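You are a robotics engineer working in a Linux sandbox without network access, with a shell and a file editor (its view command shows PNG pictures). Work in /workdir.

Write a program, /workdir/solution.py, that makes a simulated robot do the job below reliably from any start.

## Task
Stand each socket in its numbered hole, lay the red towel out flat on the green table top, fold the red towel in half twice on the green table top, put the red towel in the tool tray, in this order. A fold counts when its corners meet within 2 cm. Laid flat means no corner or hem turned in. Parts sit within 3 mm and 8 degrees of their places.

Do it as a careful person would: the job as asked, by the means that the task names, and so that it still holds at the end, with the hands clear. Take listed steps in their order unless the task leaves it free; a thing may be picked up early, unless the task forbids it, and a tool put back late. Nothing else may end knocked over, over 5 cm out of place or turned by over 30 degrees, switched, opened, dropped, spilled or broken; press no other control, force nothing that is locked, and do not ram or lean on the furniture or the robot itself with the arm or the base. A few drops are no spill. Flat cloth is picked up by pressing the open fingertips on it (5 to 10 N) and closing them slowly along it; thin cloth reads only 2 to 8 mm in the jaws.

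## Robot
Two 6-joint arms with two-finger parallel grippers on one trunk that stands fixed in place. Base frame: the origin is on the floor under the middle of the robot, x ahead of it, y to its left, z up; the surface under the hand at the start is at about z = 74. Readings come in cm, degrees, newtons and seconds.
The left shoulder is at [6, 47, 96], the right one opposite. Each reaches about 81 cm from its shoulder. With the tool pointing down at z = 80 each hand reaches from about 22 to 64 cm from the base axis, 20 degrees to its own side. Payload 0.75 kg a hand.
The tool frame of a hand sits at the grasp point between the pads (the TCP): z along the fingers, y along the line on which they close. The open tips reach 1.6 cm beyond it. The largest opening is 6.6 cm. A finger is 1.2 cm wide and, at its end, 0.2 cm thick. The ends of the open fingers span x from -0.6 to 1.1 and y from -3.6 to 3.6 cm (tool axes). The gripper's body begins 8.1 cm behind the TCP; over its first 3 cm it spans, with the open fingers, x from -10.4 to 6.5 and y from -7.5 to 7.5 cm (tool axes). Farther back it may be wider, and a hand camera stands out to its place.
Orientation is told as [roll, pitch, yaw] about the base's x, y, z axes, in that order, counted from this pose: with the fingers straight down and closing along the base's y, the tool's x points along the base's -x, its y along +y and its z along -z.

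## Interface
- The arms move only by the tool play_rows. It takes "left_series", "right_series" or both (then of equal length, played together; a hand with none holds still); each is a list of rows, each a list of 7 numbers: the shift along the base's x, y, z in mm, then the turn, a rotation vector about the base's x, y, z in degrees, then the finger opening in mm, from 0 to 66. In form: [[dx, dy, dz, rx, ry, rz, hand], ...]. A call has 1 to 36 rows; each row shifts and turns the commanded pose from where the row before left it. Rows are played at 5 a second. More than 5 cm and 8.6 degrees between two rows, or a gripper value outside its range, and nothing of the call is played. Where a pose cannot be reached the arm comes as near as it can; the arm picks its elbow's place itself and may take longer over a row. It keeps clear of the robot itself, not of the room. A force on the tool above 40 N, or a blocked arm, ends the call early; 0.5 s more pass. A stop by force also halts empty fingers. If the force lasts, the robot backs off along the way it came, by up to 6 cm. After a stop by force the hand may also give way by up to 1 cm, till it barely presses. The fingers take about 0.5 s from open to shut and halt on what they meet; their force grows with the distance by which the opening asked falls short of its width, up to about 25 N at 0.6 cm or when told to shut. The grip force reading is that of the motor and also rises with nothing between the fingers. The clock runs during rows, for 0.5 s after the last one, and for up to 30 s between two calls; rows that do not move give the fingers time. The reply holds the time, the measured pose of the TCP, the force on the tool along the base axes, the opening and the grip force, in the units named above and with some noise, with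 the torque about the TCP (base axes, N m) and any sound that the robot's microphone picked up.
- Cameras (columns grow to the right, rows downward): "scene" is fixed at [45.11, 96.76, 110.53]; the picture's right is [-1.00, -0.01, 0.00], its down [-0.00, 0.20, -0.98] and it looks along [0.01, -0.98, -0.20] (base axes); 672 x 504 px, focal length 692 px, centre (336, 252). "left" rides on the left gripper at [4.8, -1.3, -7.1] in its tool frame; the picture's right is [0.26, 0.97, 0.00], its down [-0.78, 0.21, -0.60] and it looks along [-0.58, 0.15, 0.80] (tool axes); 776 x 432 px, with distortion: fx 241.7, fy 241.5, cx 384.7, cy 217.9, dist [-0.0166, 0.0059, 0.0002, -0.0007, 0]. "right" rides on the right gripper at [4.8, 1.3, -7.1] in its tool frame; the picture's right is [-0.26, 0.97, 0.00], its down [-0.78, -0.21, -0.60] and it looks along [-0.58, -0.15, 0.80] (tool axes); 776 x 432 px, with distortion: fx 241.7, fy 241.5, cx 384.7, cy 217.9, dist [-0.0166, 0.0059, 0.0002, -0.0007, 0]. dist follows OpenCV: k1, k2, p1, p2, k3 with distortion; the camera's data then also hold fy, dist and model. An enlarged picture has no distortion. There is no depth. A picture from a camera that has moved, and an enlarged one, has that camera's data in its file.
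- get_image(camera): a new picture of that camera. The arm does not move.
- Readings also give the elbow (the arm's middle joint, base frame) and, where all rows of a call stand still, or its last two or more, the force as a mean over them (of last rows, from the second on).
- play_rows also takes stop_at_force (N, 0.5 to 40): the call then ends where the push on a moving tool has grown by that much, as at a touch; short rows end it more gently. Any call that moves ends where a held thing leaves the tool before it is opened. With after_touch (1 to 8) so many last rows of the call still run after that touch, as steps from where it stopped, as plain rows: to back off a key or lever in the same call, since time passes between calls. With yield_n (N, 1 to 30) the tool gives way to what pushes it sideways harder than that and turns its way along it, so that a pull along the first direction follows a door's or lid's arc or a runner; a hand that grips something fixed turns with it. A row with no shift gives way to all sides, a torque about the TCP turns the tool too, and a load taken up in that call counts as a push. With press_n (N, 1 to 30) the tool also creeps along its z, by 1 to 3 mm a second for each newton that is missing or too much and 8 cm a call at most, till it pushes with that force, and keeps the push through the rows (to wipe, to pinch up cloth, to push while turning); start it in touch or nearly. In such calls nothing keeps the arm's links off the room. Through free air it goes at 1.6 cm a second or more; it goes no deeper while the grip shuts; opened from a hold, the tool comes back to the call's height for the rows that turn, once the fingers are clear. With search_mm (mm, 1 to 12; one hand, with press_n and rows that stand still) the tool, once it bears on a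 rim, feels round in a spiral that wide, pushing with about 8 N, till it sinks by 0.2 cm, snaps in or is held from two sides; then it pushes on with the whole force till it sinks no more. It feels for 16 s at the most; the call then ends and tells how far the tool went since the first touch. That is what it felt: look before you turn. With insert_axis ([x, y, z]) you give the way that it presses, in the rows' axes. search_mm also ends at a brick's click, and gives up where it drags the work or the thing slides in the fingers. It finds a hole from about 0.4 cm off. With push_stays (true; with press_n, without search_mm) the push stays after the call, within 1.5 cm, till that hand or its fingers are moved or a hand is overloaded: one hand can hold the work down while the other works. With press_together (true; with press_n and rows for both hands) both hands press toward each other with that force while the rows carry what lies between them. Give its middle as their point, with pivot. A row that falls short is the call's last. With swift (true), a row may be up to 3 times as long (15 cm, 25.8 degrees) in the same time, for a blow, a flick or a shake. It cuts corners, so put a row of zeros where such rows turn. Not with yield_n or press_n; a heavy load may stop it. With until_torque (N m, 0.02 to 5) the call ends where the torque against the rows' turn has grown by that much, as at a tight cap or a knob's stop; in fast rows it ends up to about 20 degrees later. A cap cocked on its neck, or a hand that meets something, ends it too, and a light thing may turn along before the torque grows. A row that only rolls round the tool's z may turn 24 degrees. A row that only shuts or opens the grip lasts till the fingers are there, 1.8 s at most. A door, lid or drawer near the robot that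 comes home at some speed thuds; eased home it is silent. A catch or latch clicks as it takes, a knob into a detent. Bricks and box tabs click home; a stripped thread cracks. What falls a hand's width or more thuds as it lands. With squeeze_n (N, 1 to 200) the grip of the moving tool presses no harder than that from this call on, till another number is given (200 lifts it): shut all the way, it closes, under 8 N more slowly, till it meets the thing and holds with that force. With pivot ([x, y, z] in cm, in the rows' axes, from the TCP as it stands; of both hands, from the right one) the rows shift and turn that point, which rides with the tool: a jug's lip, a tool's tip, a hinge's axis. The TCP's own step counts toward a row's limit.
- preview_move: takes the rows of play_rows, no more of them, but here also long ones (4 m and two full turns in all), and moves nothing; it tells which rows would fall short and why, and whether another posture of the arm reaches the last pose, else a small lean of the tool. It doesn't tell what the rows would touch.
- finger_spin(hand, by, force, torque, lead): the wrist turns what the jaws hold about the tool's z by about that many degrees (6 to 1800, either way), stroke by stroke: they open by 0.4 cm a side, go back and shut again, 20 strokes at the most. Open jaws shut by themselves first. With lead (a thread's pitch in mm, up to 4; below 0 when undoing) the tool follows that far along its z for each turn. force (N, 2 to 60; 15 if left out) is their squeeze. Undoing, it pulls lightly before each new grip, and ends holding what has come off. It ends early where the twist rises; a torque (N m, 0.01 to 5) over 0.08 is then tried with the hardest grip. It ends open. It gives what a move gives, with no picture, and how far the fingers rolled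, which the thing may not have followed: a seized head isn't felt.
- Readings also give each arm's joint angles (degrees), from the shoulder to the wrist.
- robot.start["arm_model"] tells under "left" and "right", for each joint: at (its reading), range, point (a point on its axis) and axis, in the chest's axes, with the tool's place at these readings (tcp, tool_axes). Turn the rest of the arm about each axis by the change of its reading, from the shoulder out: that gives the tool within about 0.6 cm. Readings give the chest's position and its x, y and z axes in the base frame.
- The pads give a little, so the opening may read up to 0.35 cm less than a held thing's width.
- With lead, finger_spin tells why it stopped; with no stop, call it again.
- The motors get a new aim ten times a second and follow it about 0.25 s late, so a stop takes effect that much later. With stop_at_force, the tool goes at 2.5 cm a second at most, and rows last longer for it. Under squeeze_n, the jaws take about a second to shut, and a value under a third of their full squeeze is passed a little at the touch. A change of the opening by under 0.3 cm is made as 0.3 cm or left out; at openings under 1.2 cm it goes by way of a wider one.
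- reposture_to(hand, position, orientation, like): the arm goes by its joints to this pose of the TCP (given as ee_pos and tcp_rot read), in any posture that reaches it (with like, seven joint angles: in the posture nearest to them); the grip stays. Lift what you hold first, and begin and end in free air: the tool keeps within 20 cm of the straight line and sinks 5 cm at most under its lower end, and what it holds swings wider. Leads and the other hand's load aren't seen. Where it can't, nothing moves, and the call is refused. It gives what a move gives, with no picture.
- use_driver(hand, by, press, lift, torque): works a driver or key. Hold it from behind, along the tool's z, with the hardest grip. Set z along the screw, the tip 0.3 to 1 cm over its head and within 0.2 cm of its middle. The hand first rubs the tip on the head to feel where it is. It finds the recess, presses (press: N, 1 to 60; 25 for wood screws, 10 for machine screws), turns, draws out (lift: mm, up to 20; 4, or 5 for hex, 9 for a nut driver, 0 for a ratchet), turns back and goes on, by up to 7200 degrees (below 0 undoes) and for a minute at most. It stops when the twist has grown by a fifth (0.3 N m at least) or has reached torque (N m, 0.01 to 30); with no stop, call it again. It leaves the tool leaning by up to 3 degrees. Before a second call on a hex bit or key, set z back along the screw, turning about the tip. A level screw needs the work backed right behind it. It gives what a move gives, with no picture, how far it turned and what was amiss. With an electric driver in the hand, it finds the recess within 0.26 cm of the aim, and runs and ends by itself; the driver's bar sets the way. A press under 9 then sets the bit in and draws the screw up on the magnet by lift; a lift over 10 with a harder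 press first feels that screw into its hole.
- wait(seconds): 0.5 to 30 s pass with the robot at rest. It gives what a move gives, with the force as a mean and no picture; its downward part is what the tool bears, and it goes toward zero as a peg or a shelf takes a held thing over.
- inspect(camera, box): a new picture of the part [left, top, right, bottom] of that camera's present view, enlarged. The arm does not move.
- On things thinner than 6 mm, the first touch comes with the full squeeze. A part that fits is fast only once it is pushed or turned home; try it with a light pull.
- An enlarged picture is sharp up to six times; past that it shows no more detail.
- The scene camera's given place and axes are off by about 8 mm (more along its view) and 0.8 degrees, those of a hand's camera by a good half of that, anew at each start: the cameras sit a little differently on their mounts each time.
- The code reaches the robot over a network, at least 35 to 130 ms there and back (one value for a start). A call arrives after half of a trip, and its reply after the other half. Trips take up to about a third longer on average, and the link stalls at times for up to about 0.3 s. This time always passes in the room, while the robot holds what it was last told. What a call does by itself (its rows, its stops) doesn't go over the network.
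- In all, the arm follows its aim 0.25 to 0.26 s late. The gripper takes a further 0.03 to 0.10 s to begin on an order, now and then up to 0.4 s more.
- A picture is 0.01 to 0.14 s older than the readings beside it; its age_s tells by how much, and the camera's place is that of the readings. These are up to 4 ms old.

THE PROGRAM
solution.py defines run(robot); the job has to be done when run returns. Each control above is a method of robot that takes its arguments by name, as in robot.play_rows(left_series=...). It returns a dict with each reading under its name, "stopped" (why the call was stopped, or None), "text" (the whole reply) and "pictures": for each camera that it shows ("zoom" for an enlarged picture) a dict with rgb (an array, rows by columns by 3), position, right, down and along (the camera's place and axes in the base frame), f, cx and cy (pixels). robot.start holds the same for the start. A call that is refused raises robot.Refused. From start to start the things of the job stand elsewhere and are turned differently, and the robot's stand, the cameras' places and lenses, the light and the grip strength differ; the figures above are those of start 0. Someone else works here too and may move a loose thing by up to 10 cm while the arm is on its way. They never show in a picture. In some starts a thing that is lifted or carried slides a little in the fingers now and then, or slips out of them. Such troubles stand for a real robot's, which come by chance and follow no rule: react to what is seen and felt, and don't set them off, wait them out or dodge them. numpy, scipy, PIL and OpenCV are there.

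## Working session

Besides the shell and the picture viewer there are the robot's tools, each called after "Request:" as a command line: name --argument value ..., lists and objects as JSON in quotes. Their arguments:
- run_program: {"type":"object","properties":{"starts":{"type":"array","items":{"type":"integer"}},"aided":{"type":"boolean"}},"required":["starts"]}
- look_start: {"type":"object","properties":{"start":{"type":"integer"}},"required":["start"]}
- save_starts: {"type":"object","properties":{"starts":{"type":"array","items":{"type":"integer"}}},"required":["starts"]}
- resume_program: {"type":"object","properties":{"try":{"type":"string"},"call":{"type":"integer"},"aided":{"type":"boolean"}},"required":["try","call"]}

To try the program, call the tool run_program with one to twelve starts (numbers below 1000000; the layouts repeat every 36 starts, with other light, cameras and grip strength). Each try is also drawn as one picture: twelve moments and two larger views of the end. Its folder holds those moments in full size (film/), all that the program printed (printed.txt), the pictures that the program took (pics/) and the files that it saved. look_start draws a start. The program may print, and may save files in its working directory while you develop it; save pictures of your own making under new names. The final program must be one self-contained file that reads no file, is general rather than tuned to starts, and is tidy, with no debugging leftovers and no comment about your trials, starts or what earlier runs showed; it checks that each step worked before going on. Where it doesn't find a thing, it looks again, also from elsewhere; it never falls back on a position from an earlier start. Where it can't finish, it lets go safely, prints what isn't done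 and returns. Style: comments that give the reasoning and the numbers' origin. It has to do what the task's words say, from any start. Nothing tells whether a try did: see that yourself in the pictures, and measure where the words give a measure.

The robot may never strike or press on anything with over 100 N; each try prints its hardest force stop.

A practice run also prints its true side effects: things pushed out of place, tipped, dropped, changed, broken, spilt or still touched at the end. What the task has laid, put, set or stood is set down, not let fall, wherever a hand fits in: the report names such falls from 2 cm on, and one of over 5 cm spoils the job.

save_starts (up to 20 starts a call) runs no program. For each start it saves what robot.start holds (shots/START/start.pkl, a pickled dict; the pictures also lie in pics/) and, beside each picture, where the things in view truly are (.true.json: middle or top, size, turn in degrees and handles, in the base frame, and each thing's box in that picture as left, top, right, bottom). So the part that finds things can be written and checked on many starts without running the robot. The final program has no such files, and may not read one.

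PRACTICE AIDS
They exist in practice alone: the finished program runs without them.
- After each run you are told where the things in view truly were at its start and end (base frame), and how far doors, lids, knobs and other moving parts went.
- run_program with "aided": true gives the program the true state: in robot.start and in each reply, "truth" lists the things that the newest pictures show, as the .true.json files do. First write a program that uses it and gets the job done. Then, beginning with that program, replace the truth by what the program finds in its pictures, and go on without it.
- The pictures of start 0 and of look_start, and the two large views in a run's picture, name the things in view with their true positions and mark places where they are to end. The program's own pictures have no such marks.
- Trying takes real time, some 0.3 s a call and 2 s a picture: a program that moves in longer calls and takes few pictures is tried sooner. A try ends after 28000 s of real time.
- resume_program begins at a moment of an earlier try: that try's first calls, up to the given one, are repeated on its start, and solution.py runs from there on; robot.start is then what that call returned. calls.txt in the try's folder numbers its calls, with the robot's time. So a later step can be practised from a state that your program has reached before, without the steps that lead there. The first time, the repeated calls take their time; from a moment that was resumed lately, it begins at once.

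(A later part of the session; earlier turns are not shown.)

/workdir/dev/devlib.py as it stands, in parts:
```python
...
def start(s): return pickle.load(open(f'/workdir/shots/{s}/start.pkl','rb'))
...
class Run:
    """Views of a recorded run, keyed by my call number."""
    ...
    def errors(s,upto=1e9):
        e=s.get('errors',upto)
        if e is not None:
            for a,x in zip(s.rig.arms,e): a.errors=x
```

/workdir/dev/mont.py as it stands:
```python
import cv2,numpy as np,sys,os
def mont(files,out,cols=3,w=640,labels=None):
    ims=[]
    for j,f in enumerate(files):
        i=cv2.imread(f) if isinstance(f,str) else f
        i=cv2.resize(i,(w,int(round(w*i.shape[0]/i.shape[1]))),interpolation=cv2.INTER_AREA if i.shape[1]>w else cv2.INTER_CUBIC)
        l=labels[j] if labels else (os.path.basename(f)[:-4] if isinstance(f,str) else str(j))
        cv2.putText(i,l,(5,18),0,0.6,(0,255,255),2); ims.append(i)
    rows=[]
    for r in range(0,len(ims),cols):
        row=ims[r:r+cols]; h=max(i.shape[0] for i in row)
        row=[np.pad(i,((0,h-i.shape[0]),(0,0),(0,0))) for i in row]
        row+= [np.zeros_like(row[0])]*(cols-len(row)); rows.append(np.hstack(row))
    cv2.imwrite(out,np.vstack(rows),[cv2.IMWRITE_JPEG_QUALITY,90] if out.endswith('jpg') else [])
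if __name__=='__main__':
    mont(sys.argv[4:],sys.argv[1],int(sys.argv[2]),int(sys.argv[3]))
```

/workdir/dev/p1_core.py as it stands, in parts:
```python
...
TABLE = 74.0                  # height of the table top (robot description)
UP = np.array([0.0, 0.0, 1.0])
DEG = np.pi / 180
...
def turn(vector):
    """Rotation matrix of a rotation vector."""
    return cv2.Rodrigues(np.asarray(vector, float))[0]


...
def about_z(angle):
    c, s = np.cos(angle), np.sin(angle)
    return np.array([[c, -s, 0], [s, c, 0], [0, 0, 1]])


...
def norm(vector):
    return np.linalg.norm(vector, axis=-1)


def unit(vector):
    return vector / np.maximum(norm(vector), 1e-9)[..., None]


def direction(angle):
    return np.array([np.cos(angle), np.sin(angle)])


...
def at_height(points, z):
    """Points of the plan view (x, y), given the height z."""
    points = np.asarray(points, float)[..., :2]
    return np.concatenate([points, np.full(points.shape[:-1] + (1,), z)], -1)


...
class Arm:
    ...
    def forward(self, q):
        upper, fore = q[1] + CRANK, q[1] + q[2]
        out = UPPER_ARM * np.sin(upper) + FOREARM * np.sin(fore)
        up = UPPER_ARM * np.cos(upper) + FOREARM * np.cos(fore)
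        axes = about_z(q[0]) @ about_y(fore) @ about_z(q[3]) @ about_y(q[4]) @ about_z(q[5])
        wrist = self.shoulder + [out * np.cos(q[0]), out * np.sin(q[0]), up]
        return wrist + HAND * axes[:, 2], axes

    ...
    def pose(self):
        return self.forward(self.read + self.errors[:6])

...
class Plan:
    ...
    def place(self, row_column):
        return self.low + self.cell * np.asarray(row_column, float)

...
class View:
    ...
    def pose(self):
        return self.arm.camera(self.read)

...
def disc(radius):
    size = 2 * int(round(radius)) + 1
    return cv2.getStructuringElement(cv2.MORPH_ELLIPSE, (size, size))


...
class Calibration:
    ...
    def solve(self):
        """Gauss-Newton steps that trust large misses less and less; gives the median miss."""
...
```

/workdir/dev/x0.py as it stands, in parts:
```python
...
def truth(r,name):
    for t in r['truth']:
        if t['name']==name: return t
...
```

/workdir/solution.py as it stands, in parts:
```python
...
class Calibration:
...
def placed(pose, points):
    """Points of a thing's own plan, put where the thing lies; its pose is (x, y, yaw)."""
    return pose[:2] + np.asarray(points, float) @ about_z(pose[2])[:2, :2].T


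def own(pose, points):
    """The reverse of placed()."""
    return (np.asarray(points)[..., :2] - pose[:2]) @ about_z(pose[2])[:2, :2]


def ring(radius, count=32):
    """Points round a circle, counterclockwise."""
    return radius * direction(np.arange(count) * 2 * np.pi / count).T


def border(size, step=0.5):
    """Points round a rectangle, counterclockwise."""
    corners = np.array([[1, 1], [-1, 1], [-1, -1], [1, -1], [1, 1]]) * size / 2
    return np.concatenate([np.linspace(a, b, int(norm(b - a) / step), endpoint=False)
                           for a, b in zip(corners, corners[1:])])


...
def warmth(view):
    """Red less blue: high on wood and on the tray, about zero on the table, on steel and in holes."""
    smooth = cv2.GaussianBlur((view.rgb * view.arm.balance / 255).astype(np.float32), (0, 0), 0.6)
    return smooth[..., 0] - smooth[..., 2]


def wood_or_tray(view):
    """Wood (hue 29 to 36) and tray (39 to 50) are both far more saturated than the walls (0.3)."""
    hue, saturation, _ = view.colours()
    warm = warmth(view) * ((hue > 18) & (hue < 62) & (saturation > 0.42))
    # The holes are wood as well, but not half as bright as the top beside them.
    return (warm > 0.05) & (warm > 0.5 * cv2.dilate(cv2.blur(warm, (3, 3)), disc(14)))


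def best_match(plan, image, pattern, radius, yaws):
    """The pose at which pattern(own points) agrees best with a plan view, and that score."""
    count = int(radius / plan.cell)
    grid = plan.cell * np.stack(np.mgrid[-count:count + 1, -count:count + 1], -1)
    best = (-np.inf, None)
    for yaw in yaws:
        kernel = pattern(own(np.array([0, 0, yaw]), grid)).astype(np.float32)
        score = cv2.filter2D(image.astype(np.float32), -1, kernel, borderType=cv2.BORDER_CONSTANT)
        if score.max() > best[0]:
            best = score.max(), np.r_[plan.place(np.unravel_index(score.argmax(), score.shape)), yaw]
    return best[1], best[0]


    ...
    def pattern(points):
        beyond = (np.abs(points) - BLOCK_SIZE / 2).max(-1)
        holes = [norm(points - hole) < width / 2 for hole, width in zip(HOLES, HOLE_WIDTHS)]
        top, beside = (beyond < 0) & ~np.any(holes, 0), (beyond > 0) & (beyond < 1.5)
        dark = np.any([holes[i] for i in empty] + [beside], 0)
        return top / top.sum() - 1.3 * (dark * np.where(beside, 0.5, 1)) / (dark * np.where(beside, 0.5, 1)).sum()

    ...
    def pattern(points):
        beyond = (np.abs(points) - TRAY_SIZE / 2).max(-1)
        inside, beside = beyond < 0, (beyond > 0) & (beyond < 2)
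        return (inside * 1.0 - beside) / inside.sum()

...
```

View /workdir/v/m1.jpg

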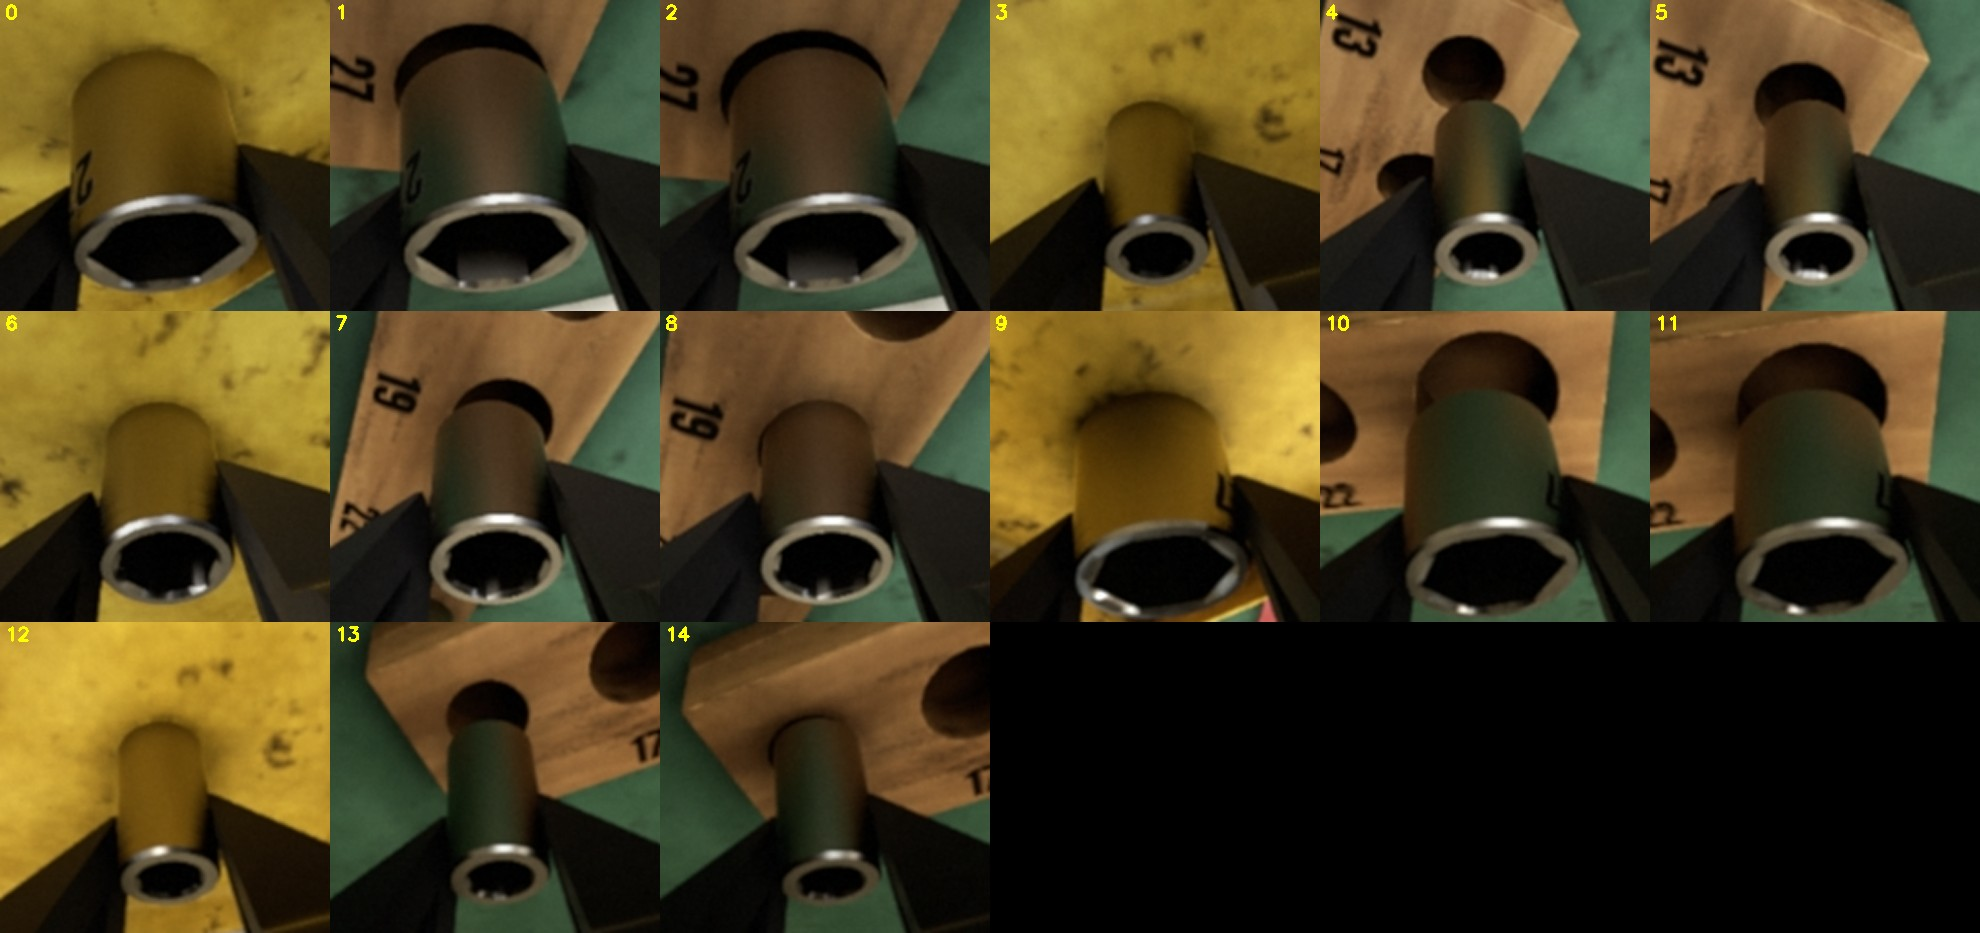

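```bash
cd /workdir/dev; cat > p2_vision.py <<'E'
from p1_core import *  # dev


# ---------------------------------------------------------------------------- finding the hard things

# The parts, measured in close pictures. Sockets and holes go from the 13 to the 27.
SOCKET_NAMES = (13, 17, 19, 22, 27)
SOCKET_WIDTHS = np.array([2.16, 2.42, 2.70, 3.08, 3.72])
SOCKET_HEIGHT, CHAMFER = 3.8, 0.08
BLOCK_SIZE, BLOCK_TOP, HOLE_DEPTH = np.array([24.0, 6.2]), TABLE + 2.6, 1.6
HOLES = np.array([[-9.78, 0.7], [-5.61, 0.7], [-1.15, 0.7], [3.61, 0.7], [8.86, 0.7]])
HOLE_WIDTHS = np.array([2.28, 2.55, 2.83, 3.19, 3.82])
TRAY_SIZE, TRAY_FLOOR, TRAY_RIM = np.array([28.5, 22.5]), TABLE + 0.4, TABLE + 2.2


def placed(pose, points):
    """Points of a thing's own plan, put where the thing lies; its pose is (x, y, yaw)."""
    return pose[:2] + np.asarray(points, float) @ about_z(pose[2])[:2, :2].T


def own(pose, points):
    """The reverse of placed()."""
    return (np.asarray(points)[..., :2] - pose[:2]) @ about_z(pose[2])[:2, :2]


def beyond(pose, size, points):
    """How far points lie outside a rectangle; below zero inside it."""
    return (np.abs(own(pose, points)) - size / 2).max(-1)


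def ring(radius, count=32):
    """Points round a circle, counterclockwise."""
    return radius * direction(np.arange(count) * 2 * np.pi / count).T


def border(size, step=0.5):
    """Points round a rectangle, counterclockwise."""
    corners = np.array([[1, 1], [-1, 1], [-1, -1], [1, -1], [1, 1]]) * size / 2
    return np.concatenate([np.linspace(a, b, int(norm(b - a) / step), endpoint=False)
                           for a, b in zip(corners, corners[1:])])


def pieces(line, closed=True):
    """The short straight pieces of a line, each as its two ends."""
    return np.stack([line, np.roll(line, -1, 0)], 1)[:None if closed else -1]


def edge_profiles(view, image, outline, span):
    """Across each piece of an outline, from span pixels to its left to as many to its right: by
    how much the image falls (or, if it has colours, differs) within 2.5 pixels. Also gives the
    pieces' middles in the picture, their normals and the steps along these."""
    ends = view.pixels(outline)
    along = unit(ends[:, 1] - ends[:, 0])
    middles, normals = ends.mean(1), np.stack([-along[:, 1], along[:, 0]], -1)
    steps = np.arange(-span - 1.25, span + 1.3, 0.25)
    line = middles[:, None] + steps[:, None] * normals[:, None]
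    profile = cv2.remap(image, line.astype(np.float32), None, cv2.INTER_CUBIC, borderValue=[np.nan] * 3)
    fall = np.nan_to_num(profile[:, :-10] - profile[:, 10:])
    return fall if image.ndim == 2 else norm(fall), middles, normals, steps[5:-5]


def fit_outline(view, image, outline, start, spread, reach, least):
    """Lay a thing's outline(values) on the edges in a picture. Edges are sought within reach
    pixels, and count if the image falls by least there. spread tells how far each value may be
    expected from its start. Gives the values, and which pieces lie on an edge."""
    values, spread = np.array(start, float), np.array(spread, float)
    for span in (reach, max(reach / 2, 2), 2, 2):
        fall, middles, normals, steps = edge_profiles(view, image, outline(values), span)
        # The middle of the steepest stretch is steadier than its single steepest point.
        near = np.abs(steps - steps[fall.argmax(1), None]) <= 1.5
        share = near * np.maximum(fall - 0.7 * fall.max(1, keepdims=True), 0)
        goal = (middles * normals).sum(1) + share @ steps / (share.sum(1) + 1e-9)
        seen = (fall.max(1) > least) & (np.abs(steps[fall.argmax(1)]) < span - 0.1)

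        def misses(trial):
            return (view.pixels(outline(trial)).mean(1) * normals).sum(1) - goal

        for scale in (span / 2, span / 4 + 0.2, 0.6):
            miss = misses(values)
            slopes = np.array([(misses(values + step) - miss) / 1e-3 for step in np.diag(1e-3 * spread)])
            weight = seen / (1 + (miss / scale) ** 2)
            values = values - spread * np.linalg.solve((slopes * weight) @ slopes.T + np.eye(len(values)),
                                                       slopes @ (weight * miss) + (values - start) / spread)
    return values, seen & (np.abs(misses(values)) < 1.0)


def smooth_colours(view):
    return cv2.GaussianBlur((view.rgb * view.arm.balance / 255).astype(np.float32), (0, 0), 0.6)


def warmth(view):
    """Red less blue: high on wood and on the tray, about zero on the table, on steel and in holes."""
    colours = smooth_colours(view)
    return colours[..., 0] - colours[..., 2]


def wood_or_tray(view):
    """Wood (hue 29 to 36) and tray (39 to 50) are both far more saturated than the walls (0.3)."""
    hue, saturation, _ = view.colours()
    warm = warmth(view) * ((hue > 18) & (hue < 62) & (saturation > 0.42))
    # The holes are wood as well, but not half as bright as the top beside them.
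    return (warm > 0.05) & (warm > 0.5 * cv2.dilate(cv2.blur(warm, (3, 3)), disc(14)))


def best_match(plan, image, pattern, radius, yaws):
    """The pose at which pattern(own points) agrees best with a plan view, and that score."""
    count = int(radius / plan.cell)
    grid = plan.cell * np.stack(np.mgrid[-count:count + 1, -count:count + 1], -1)
    best = (-np.inf, None)
    for yaw in yaws:
        kernel = pattern(own(np.array([0, 0, yaw]), grid)).astype(np.float32)
        score = cv2.filter2D(image.astype(np.float32), -1, kernel, borderType=cv2.BORDER_CONSTANT)
        if score.max() > best[0]:
            best = score.max(), np.r_[plan.place(np.unravel_index(score.argmax(), score.shape)), yaw]
    return best[1], best[0]


def block_points(block, points):
    """Points of the block's top in space. Its pose goes on with the top's height and slopes as a
    picture shows them: they take up what the calibration has left of the camera's errors."""
    return at_height(placed(block, points), 0) + UP * (block[3] + points @ block[4:])[..., None]


def refine_block(view, block, empty, reach=0.8):
    """The block's pose from its edges, and how many cm of them agree with it. The edges are the
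    rims of the empty holes, and those edges of the top that hide their side face."""
    camera, edge = view.pose()[0], pieces(border(BLOCK_SIZE))
    a, b = edge[:, 1] - edge[:, 0], own(block, camera) - edge[:, 0]
    lines = np.concatenate([edge[a[:, 0] * b[:, 1] - a[:, 1] * b[:, 0] > 0]]
                           + [pieces(HOLES[i] + ring(HOLE_WIDTHS[i] / 2)[::-1]) for i in empty])
    pixels = reach * view.focal[0] / norm(at_height(block[:2], BLOCK_TOP) - camera)
    block, good = fit_outline(view, warmth(view), lambda pose: block_points(pose, lines),
                              np.r_[block[:3], BLOCK_TOP, 0, 0], (1, 1, 0.1, 0.1, 0.003, 0.003),
                              min(pixels, 14), 0.035)
    return block, norm(lines[good, 1] - lines[good, 0]).sum()


def socket_outline(foot, axis, width, camera):
    """What a camera sees of a socket's outline: the top rim, both flanks and the foot's near half."""
    to_camera = camera - foot
    near = unit(to_camera - (to_camera @ axis) * axis)
    across = np.cross(axis, near)
    flank = np.arccos(min(width / 2 / (to_camera @ near), 1))

    def points(angles, heights):
        angles, heights = np.broadcast_arrays(angles, heights)
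        return foot + width / 2 * (np.outer(np.cos(angles), near) + np.outer(np.sin(angles), across)) + np.outer(heights, axis)

    lines = [points(np.linspace(-np.pi, np.pi, 37), SOCKET_HEIGHT - CHAMFER), points(np.linspace(-flank, flank, 19), CHAMFER),
             points(flank, np.linspace(0.2, 2.2, 11)), points(-flank, np.linspace(0.2, 2.2, 11))]
    return np.concatenate([pieces(line, closed=False) for line in lines])


def refine_socket(view, foot, axis, width, spread):
    """A socket near the fingers, from a guess: its foot, its axis and the share of its outline
    that was found. spread: how far it may be off along x, y and z, and turned in the jaws."""
    camera, image = view.pose()[0], smooth_colours(view)
    jaws = view.arm.forward(view.read + view.arm.errors[:6])[1][:, 1]

    def moved(values):
        turned = turn(jaws * values[3]) @ axis
        return foot + values[:3] + 0.8 * SOCKET_HEIGHT * (axis - turned), turned

    def outline(values):
        return socket_outline(*moved(values), width, camera)

    def score(values):
        # The root keeps a few strong edges of other things from outweighing the whole outline.
        return np.sqrt(edge_profiles(view, image, outline(values), 0)[0]).mean() - 0.002 * ((values / spread) ** 2).sum()

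    values, trials = np.zeros(4), np.random.default_rng(0).normal(size=(250, 4))
    for scale in (1.0, 0.4, 0.15):
        values = max([values, *(values + scale * trials * spread)], key=score)
    values, good = fit_outline(view, image, outline, values, spread, 2, 0.04)
    return *moved(values), good.mean()
E
cat > t_ins.py <<'E'
from devlib import *
from p2_vision import *
from mont import mont
import time
np.set_printoptions(precision=2,suppress=True,linewidth=200)
N=['thirteen','seventeen','nineteen','twenty-two','twenty-seven']
import re
ims=[]; E=[]
for name in ('007_start4','007_start5','007_start1','007_start10','007_start27','007_start28','007_start9','007_start2'):
    r=Run(name); txt=open(r.d+'/notes.txt').read(); R=r.rig.right; empty=list(range(5))
    for blk in txt.split('] socket ')[1:]:
        i=int(blk[0]); cs=[int(x) for x in re.findall(r'\[c(\d+) [^\]]*\] settled',blk)]
        if not cs: continue
        s=np.array([float(x) for x in re.findall(r'close look \[array\(\[([^\]]*)\]',blk)[0].split(',')]) if 'array' in blk else np.array([float(x) for x in re.findall(r'was \[([^\]]*)\]',blk)[0].split()])
        v=r.V[cs[0]+1]; t=time.time()
        foot,ax,g=refine_socket(v,at_height(s,TRAY_FLOOR),UP,SOCKET_WIDTHS[i],np.array([.25,.25,.1,1e-3])); out='%s %d z %.2f g %.2f |'%(name[-2:],i,foot[2],g)
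        v=r.V[cs[0]+3]
        foot,ax,g=refine_socket(v,foot,UP,SOCKET_WIDTHS[i],np.array([.15,.15,.05,.01])); p,a=R.forward(v.read+R.errors[:6]); hf,ha=a.T@(foot-p),a.T@ax; out+=' %s %.2f'%(hf,g)
        bl=np.array([float(x) for x in re.findall(r'\] block \[([^\]]*)\]',blk)[0].split()])
        for c in (cs[0]+6,cs[1]+1):
            v=r.V[c]; p,a=R.forward(v.read+R.errors[:6]); T=r.truth[c]; s=np.array(T[N[i]+' millimetre socket']['centre'])
            foot,ax,g=refine_socket(v,p+a@hf,a@ha,SOCKET_WIDTHS[i],np.array([.1,.1,.1,.03]))
            b=T['socket block']; bp=np.r_[b['centre'][:2],b['yaw']*DEG]; h=placed(bp,HOLES[i])
            fit,l=refine_block(v,bl,empty); hole=block_points(fit,HOLES[i]); e=(foot-hole)+ax*1.9*np.array([1,1,0])-np.r_[s[:2]-h,s[2]-1.9-76.6]; E.append(e)
            out+=' | d %s %.1f g %.2f bz %.2f err %s'%(a.T@(foot-p)-hf,np.arccos(ax@a@ha)/DEG,g,fit[3],e)
        im=cv2.resize(v.rgb[:,:,::-1],None,fx=2,fy=2,interpolation=cv2.INTER_CUBIC)
        for q in v.pixels(np.r_[socket_outline(foot,ax,SOCKET_WIDTHS[i],v.pose()[0]).mean(1),block_points(fit,HOLES[i]+ring(HOLE_WIDTHS[i]/2))]): cv2.circle(im,tuple(np.round(q*2+.5).astype(int)),1,(0,255,255),-1)
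        ims.append(im[160:500,590:930])
        print(out); empty.remove(i)
E=np.array(E); print(E[0::2].mean(0),E[0::2].std(0),E[1::2].mean(0),E[1::2].std(0),time.time()-t)
mont(ims[:18],'/workdir/v/m1.jpg',6,330)
E
python3 t_ins.py
```

```text
t4 4 z 74.41 g 0.57 | [ 1.42 -0.03  3.46] 0.57 | d [0.04 0.01 0.06] 0.1 g 0.66 bz 76.57 err [0.05 0.   0.12] | d [0.05 0.01 0.07] 0.0 g 0.66 bz 76.55 err [0.05 0.01 0.12]
t4 0 z 74.38 g 0.77 | [ 1.44 -0.04  3.36] 0.70 | d [0.02 0.02 0.  ] 0.7 g 0.80 bz 76.53 err [0.   0.02 0.04] | d [ 0.03  0.01 -0.01] 0.7 g 0.77 bz 76.52 err [0.13 0.03 0.  ]
t4 2 z 74.45 g 0.61 | [ 1.37 -0.01  3.39] 0.57 | d [ 0.04  0.01 -0.07] 0.1 g 0.74 bz 76.58 err [-0.01  0.04  0.16] | d [ 0.05  0.01 -0.03] 0.7 g 0.68 bz 76.66 err [-0.06  0.09 -0.06]
t4 3 z 74.45 g 0.68 | [ 1.55 -0.03  3.37] 0.57 | d [0.17 0.05 0.09] 2.2 g 0.59 bz 76.56 err [-0.01  0.13  0.16] | d [0.16 0.03 0.11] 2.0 g 0.64 bz 76.52 err [-0.05  0.06  0.14]
t4 1 z 74.34 g 0.72 | [ 1.18 -0.07  3.87] 0.58 | d [ 0.21  0.03 -0.11] 3.5 g 0.74 bz 76.60 err [ 0.25  0.09 -0.05] | d [ 0.22  0.02 -0.07] 4.5 g 0.68 bz 76.58 err [ 0.28  0.03 -0.11]
t5 4 z 74.43 g 0.69 | [ 0.79 -0.18  3.78] 0.61 | d [0.24 0.02 0.06] 1.1 g 0.65 bz 76.81 err [ 0.14  0.03 -0.26] | d [ 0.25  0.05 -0.1 ] 0.1 g 0.70 bz 76.78 err [ 0.06 -0.03 -0.06]
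t5 0 z 74.48 g 0.73 | [ 1.17 -0.1   3.85] 0.65 | d [ 0.01 -0.03  0.14] 1.5 g 0.69 bz 76.89 err [ 0.12 -0.04 -0.23] | d [ 0.13 -0.04 -0.04] 4.0 g 0.61 bz 76.91 err [ 0.11 -0.04 -0.17]
t5 2 z 74.56 g 0.81 | [ 0.98 -0.09  3.62] 0.77 | d [ 0.01 -0.01  0.1 ] 0.8 g 0.64 bz 76.82 err [-0.03 -0.08 -0.09] | d [ 0.01 -0.01  0.08] 0.7 g 0.65 bz 76.82 err [-0.04 -0.02 -0.05]
t5 3 z 74.48 g 0.85 | [ 1.08 -0.12  3.7 ] 0.72 | d [ 0.02 -0.01  0.09] 0.9 g 0.69 bz 76.82 err [ 0.12 -0.04 -0.14] | d [-0.01  0.    0.06] 0.4 g 0.70 bz 76.81 err [ 0.1   0.06 -0.06]
t5 1 z 74.50 g 0.89 | [ 1.1  -0.12  3.72] 0.64 | d [-0.01  0.    0.08] 0.4 g 0.65 bz 76.83 err [-0.   -0.06 -0.08] | d [-0.02  0.    0.08] 0.1 g 0.59 bz 76.84 err [ 0.04 -0.09 -0.06]
t1 4 z 74.37 g 0.73 | [ 1.14 -0.1   3.86] 0.69 | d [0.26 0.02 0.02] 3.4 g 0.59 bz 76.69 err [ 0.17  0.01 -0.18] | d [ 0.25  0.02 -0.01] 3.1 g 0.54 bz 76.68 err [ 0.14 -0.08 -0.1 ]
t1 0 z 74.39 g 0.69 | [ 0.63 -0.04  3.96] 0.54 | d [ 0.02 -0.04  0.03] 2.9 g 0.84 bz 76.62 err [ 0.   -0.04 -0.12] | d [ 0.05 -0.02  0.01] 3.1 g 0.81 bz 76.66 err [ 0.05  0.08 -0.11]
t1 2 z 74.44 g 0.77 | [ 0.65 -0.    3.89] 0.72 | d [ 0.05 -0.01 -0.02] 2.7 g 0.77 bz 76.65 err [-0.05  0.02  0.09] | d [ 0.1  -0.03 -0.01] 4.0 g 0.76 bz 76.63 err [-0.01  0.02  0.01]
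t1 3 z 74.29 g 0.66 | [ 0.79 -0.04  3.91] 0.61 | d [ 0.09  0.01 -0.15] 2.3 g 0.68 bz 76.66 err [ 0.07  0.06 -0.03] | d [ 0.08 -0.   -0.13] 2.3 g 0.65 bz 76.67 err [0.13 0.   0.02]
t1 1 z 74.34 g 0.81 | [ 0.64 -0.03  3.94] 0.72 | d [ 0.05 -0.01 -0.02] 2.9 g 0.74 bz 76.67 err [ 0.06 -0.05 -0.09] | d [ 0.05 -0.02 -0.01] 2.9 g 0.62 bz 76.65 err [ 0.05 -0.06 -0.05]
10 4 z 74.35 g 0.65 | [0.72 0.06 3.89] 0.69 | d [ 0.01 -0.02  0.17] 0.9 g 0.70 bz 76.58 err [ 0.09  0.   -0.14] | d [-0.   -0.03  0.22] 1.1 g 0.70 bz 76.58 err [ 0.17 -0.07 -0.21]
10 2 z 74.40 g 0.80 | [0.69 0.05 3.82] 0.62 | d [ 0.05 -0.   -0.01] 2.7 g 0.74 bz 76.61 err [-0.02  0.04  0.02] | d [-0.18 -0.02  0.09] 1.5 g 0.69 bz 76.59 err [ 0.11  0.   -0.01]
27 4 z 74.31 g 0.50 | [ 0.85 -0.11  3.92] 0.61 | d [ 0.25  0.03 -0.07] 3.0 g 0.70 bz 76.47 err [-0.05  0.03 -0.08] | d [ 0.26  0.02 -0.09] 3.0 g 0.72 bz 76.48 err [ 0.12 -0.03 -0.12]
28 4 z 74.37 g 0.57 | [0.74 0.02 3.82] 0.59 | d [ 0.29  0.03 -0.09] 3.0 g 0.81 bz 76.71 err [ 0.14 -0.07 -0.06] | d [ 0.28  0.03 -0.05] 3.3 g 0.72 bz 76.71 err [ 0.09 -0.01 -0.08]
t9 4 z 74.43 g 0.68 | [0.71 0.15 3.81] 0.61 | d [ 0.02 -0.05  0.13] 0.1 g 0.68 bz 76.60 err [ 0.05 -0.1  -0.03] | d [ 0.02 -0.07  0.14] 0.0 g 0.62 bz 76.65 err [ 0.    0.01 -0.1 ]
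t2 4 z 74.27 g 0.73 | [0.68 0.09 3.84] 0.62 | d [ 0.05 -0.02  0.03] 2.9 g 0.77 bz 76.33 err [ 0.21  0.04 -0.08] | d [ 0.03 -0.01 -0.01] 0.2 g 0.66 bz 76.35 err [ 0.09 -0.02 -0.  ]
[ 0.06  0.   -0.05] [0.09 0.06 0.11] [ 0.07 -0.   -0.05] [0.08 0.05 0.08] 0.996466875076294
```

View /workdir/v/m1.jpg

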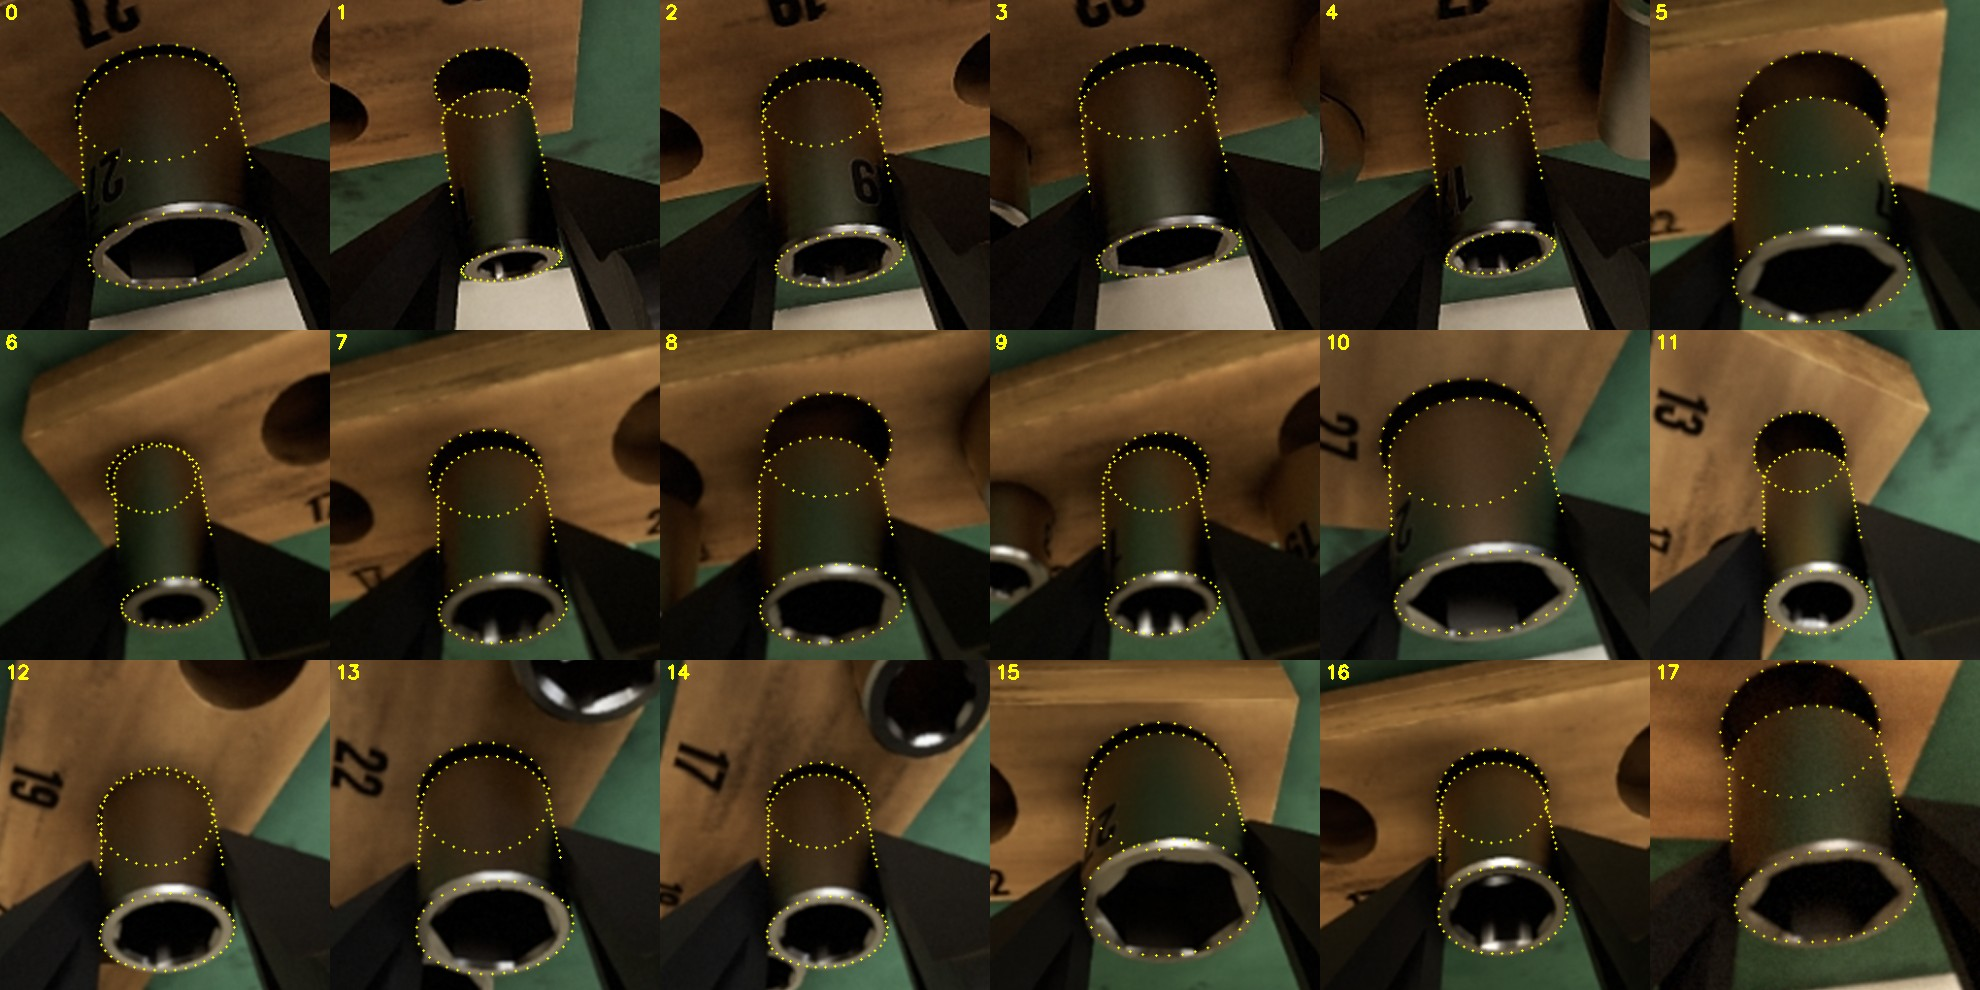

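```bash
cd /workdir/dev; python3 - <<'E'
s=open('p2_vision.py').read()
a=s.index('    def points(angles, heights):'); b=s.index('def refine_socket')
s=s[:a]+'''    def points(angles, heights, radius=width / 2):
        angles, heights = np.broadcast_arrays(angles, heights)
        return (foot + radius * (np.outer(np.cos(angles), near) + np.outer(np.sin(angles), across))
                + np.outer(heights, axis))

    front, low = np.linspace(-flank, flank, 19), np.linspace(0.2, 2.2, 11)
    lines = [points(np.linspace(0.8, 2 * np.pi - 0.8, 25), SOCKET_HEIGHT, width / 2 - CHAMFER),
             points(front / 2, SOCKET_HEIGHT, width / 2 - CHAMFER)[::2], points(front, SOCKET_HEIGHT - CHAMFER)[::2],
             points(front, CHAMFER), points(flank, low), points(-flank, low)]
    return np.concatenate([pieces(line, closed=False) for line in lines])


'''+s[b:]
open('p2_vision.py','w').write(s)
E
for ch in 0.08 0.1 0.12; do sed -i "s/^SOCKET_HEIGHT, CHAMFER = .*/SOCKET_HEIGHT, CHAMFER = 3.8, $ch/" p2_vision.py; python3 t_ins.py > /tmp/o_$ch.txt; tail -1 /tmp/o_$ch.txt; done; cat /tmp/o_0.1.txt
```

```text
[ 0.02  0.   -0.01] [0.09 0.06 0.1 ] [ 0.02 -0.   -0.01] [0.09 0.05 0.07] 1.139561653137207
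[-0.02  0.01  0.03] [0.09 0.06 0.09] [-0.01  0.    0.01] [0.08 0.04 0.09] 1.2944738864898682
[-0.01  0.01  0.  ] [0.08 0.05 0.11] [-0.03  0.01  0.01] [0.09 0.04 0.11] 1.3733110427856445
t4 4 z 74.35 g 0.69 | [ 1.42 -0.02  3.49] 0.69 | d [0.02 0.01 0.07] 0.4 g 0.69 bz 76.57 err [0.01 0.02 0.1 ] | d [ 0.02 -0.    0.07] 0.4 g 0.74 bz 76.55 err [0.02 0.01 0.1 ]
t4 0 z 74.41 g 0.68 | [ 1.42 -0.04  3.49] 0.61 | d [ 0.06  0.01 -0.1 ] 2.8 g 0.76 bz 76.53 err [0.02 0.02 0.01] | d [ 0.08  0.01 -0.11] 2.9 g 0.78 bz 76.52 err [ 0.15  0.03 -0.03]
t4 2 z 74.47 g 0.60 | [ 1.32 -0.03  3.44] 0.55 | d [ 0.05  0.02 -0.03] 2.0 g 0.75 bz 76.58 err [-0.03  0.03  0.11] | d [ 0.05 -0.    0.14] 0.4 g 0.65 bz 76.66 err [ 0.03  0.07 -0.21]
t4 3 z 74.42 g 0.66 | [ 1.58 -0.03  3.4 ] 0.64 | d [0.11 0.01 0.16] 0.3 g 0.59 bz 76.56 err [0.02 0.08 0.09] | d [0.11 0.01 0.17] 0.3 g 0.60 bz 76.52 err [-0.03  0.04  0.08]
t4 1 z 74.36 g 0.69 | [ 1.37 -0.01  3.65] 0.64 | d [-0.03 -0.02  0.07] 0.2 g 0.61 bz 76.60 err [0.1  0.07 0.  ] | d [ 0.02 -0.01  0.03] 2.2 g 0.53 bz 76.58 err [0.1  0.01 0.01]
t5 4 z 74.47 g 0.62 | [ 0.98 -0.09  3.65] 0.54 | d [ 0.08 -0.03  0.  ] 0.8 g 0.69 bz 76.81 err [ 0.02  0.03 -0.1 ] | d [ 0.09 -0.02 -0.03] 0.9 g 0.71 bz 76.78 err [ 0.01 -0.04 -0.01]
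t5 0 z 74.57 g 0.71 | [ 1.22 -0.08  3.7 ] 0.57 | d [ 0.03 -0.02 -0.05] 0.4 g 0.68 bz 76.89 err [-0.11 -0.02  0.06] | d [ 0.14 -0.04 -0.17] 2.1 g 0.72 bz 76.91 err [-0.1  -0.02  0.07]
t5 2 z 74.57 g 0.79 | [ 1.01 -0.09  3.6 ] 0.70 | d [-0.01 -0.02  0.17] 1.0 g 0.64 bz 76.82 err [-0.   -0.08 -0.13] | d [-0.01 -0.02  0.14] 0.9 g 0.64 bz 76.82 err [-0.01 -0.02 -0.09]
t5 3 z 74.52 g 0.80 | [ 1.13 -0.12  3.63] 0.71 | d [-0.01 -0.    0.18] 1.3 g 0.68 bz 76.82 err [ 0.12 -0.04 -0.16] | d [-0.03  0.    0.13] 0.7 g 0.62 bz 76.81 err [ 0.1   0.06 -0.06]
t5 1 z 74.54 g 0.79 | [ 1.15 -0.11  3.64] 0.61 | d [-0.03 -0.01  0.15] 0.8 g 0.65 bz 76.83 err [-0.01 -0.06 -0.08] | d [-0.04 -0.    0.14] 0.5 g 0.56 bz 76.84 err [ 0.01 -0.09 -0.05]
t1 4 z 74.41 g 0.75 | [ 1.34 -0.03  3.67] 0.78 | d [ 0.03 -0.   -0.03] 0.2 g 0.78 bz 76.69 err [-0.04  0.05  0.05] | d [ 0.03 -0.01 -0.03] 0.2 g 0.75 bz 76.68 err [-0.07 -0.05  0.1 ]
t1 0 z 74.43 g 0.66 | [ 0.67 -0.03  3.86] 0.62 | d [-0.   -0.01 -0.03] 0.5 g 0.80 bz 76.62 err [-0.17 -0.04  0.03] | d [ 0.02  0.   -0.04] 0.2 g 0.79 bz 76.66 err [-0.13  0.08  0.04]
t1 2 z 74.45 g 0.69 | [0.68 0.01 3.83] 0.70 | d [ 0.03  0.02 -0.07] 0.5 g 0.80 bz 76.65 err [-0.18  0.04  0.2 ] | d [ 0.07  0.   -0.07] 0.6 g 0.66 bz 76.63 err [-0.15  0.04  0.13]
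t1 3 z 74.44 g 0.61 | [ 0.85 -0.02  3.71] 0.65 | d [ 0.06 -0.02 -0.  ] 3.0 g 0.72 bz 76.66 err [0.04 0.05 0.01] | d [ 0.05 -0.02  0.01] 2.9 g 0.65 bz 76.67 err [0.09 0.   0.07]
t1 1 z 74.41 g 0.69 | [ 0.68 -0.01  3.84] 0.72 | d [ 0.04 -0.02  0.02] 2.9 g 0.76 bz 76.67 err [ 0.01 -0.05 -0.04] | d [ 0.04 -0.03  0.01] 2.8 g 0.62 bz 76.65 err [-0.01 -0.06  0.02]
10 4 z 74.40 g 0.71 | [0.76 0.06 3.8 ] 0.69 | d [-0. -0. -0.] 0.2 g 0.79 bz 76.58 err [-0.04 -0.    0.11] | d [ 0.02 -0.   -0.02] 0.1 g 0.70 bz 76.58 err [-0.01 -0.06  0.1 ]
10 2 z 74.44 g 0.70 | [0.69 0.01 3.86] 0.61 | d [ 0.05  0.05 -0.18] 0.8 g 0.85 bz 76.61 err [-0.16  0.06  0.14] | d [0.19 0.03 0.1 ] 1.7 g 0.59 bz 76.59 err [-0.12  0.03 -0.16]
27 4 z 74.39 g 0.46 | [ 1.01 -0.03  3.74] 0.57 | d [ 0.04 -0.01 -0.04] 0.1 g 0.71 bz 76.47 err [-0.2   0.05  0.07] | d [ 0.06 -0.03 -0.06] 0.0 g 0.64 bz 76.48 err [-0.04 -0.03  0.03]
28 4 z 74.48 g 0.51 | [0.97 0.09 3.64] 0.57 | d [ 0.03 -0.01 -0.05] 0.2 g 0.78 bz 76.71 err [-0.   -0.06  0.08] | d [ 0.04 -0.02 -0.06] 0.2 g 0.66 bz 76.71 err [-0.09 -0.01  0.11]
t9 4 z 74.48 g 0.68 | [0.74 0.12 3.75] 0.66 | d [ 0.02 -0.01  0.09] 0.2 g 0.79 bz 76.60 err [-0.01 -0.09  0.06] | d [ 0.02 -0.02  0.09] 0.3 g 0.66 bz 76.65 err [-0.06  0.03  0.  ]
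t2 4 z 74.33 g 0.75 | [0.71 0.11 3.77] 0.75 | d [ 0.01 -0.   -0.01] 0.1 g 0.71 bz 76.33 err [0.1  0.09 0.02] | d [ 0.03  0.01 -0.03] 0.0 g 0.70 bz 76.35 err [0.04 0.03 0.07]
[-0.02  0.01  0.03] [0.09 0.06 0.09] [-0.01  0.    0.01] [0.08 0.04 0.09] 1.2944738864898682
```

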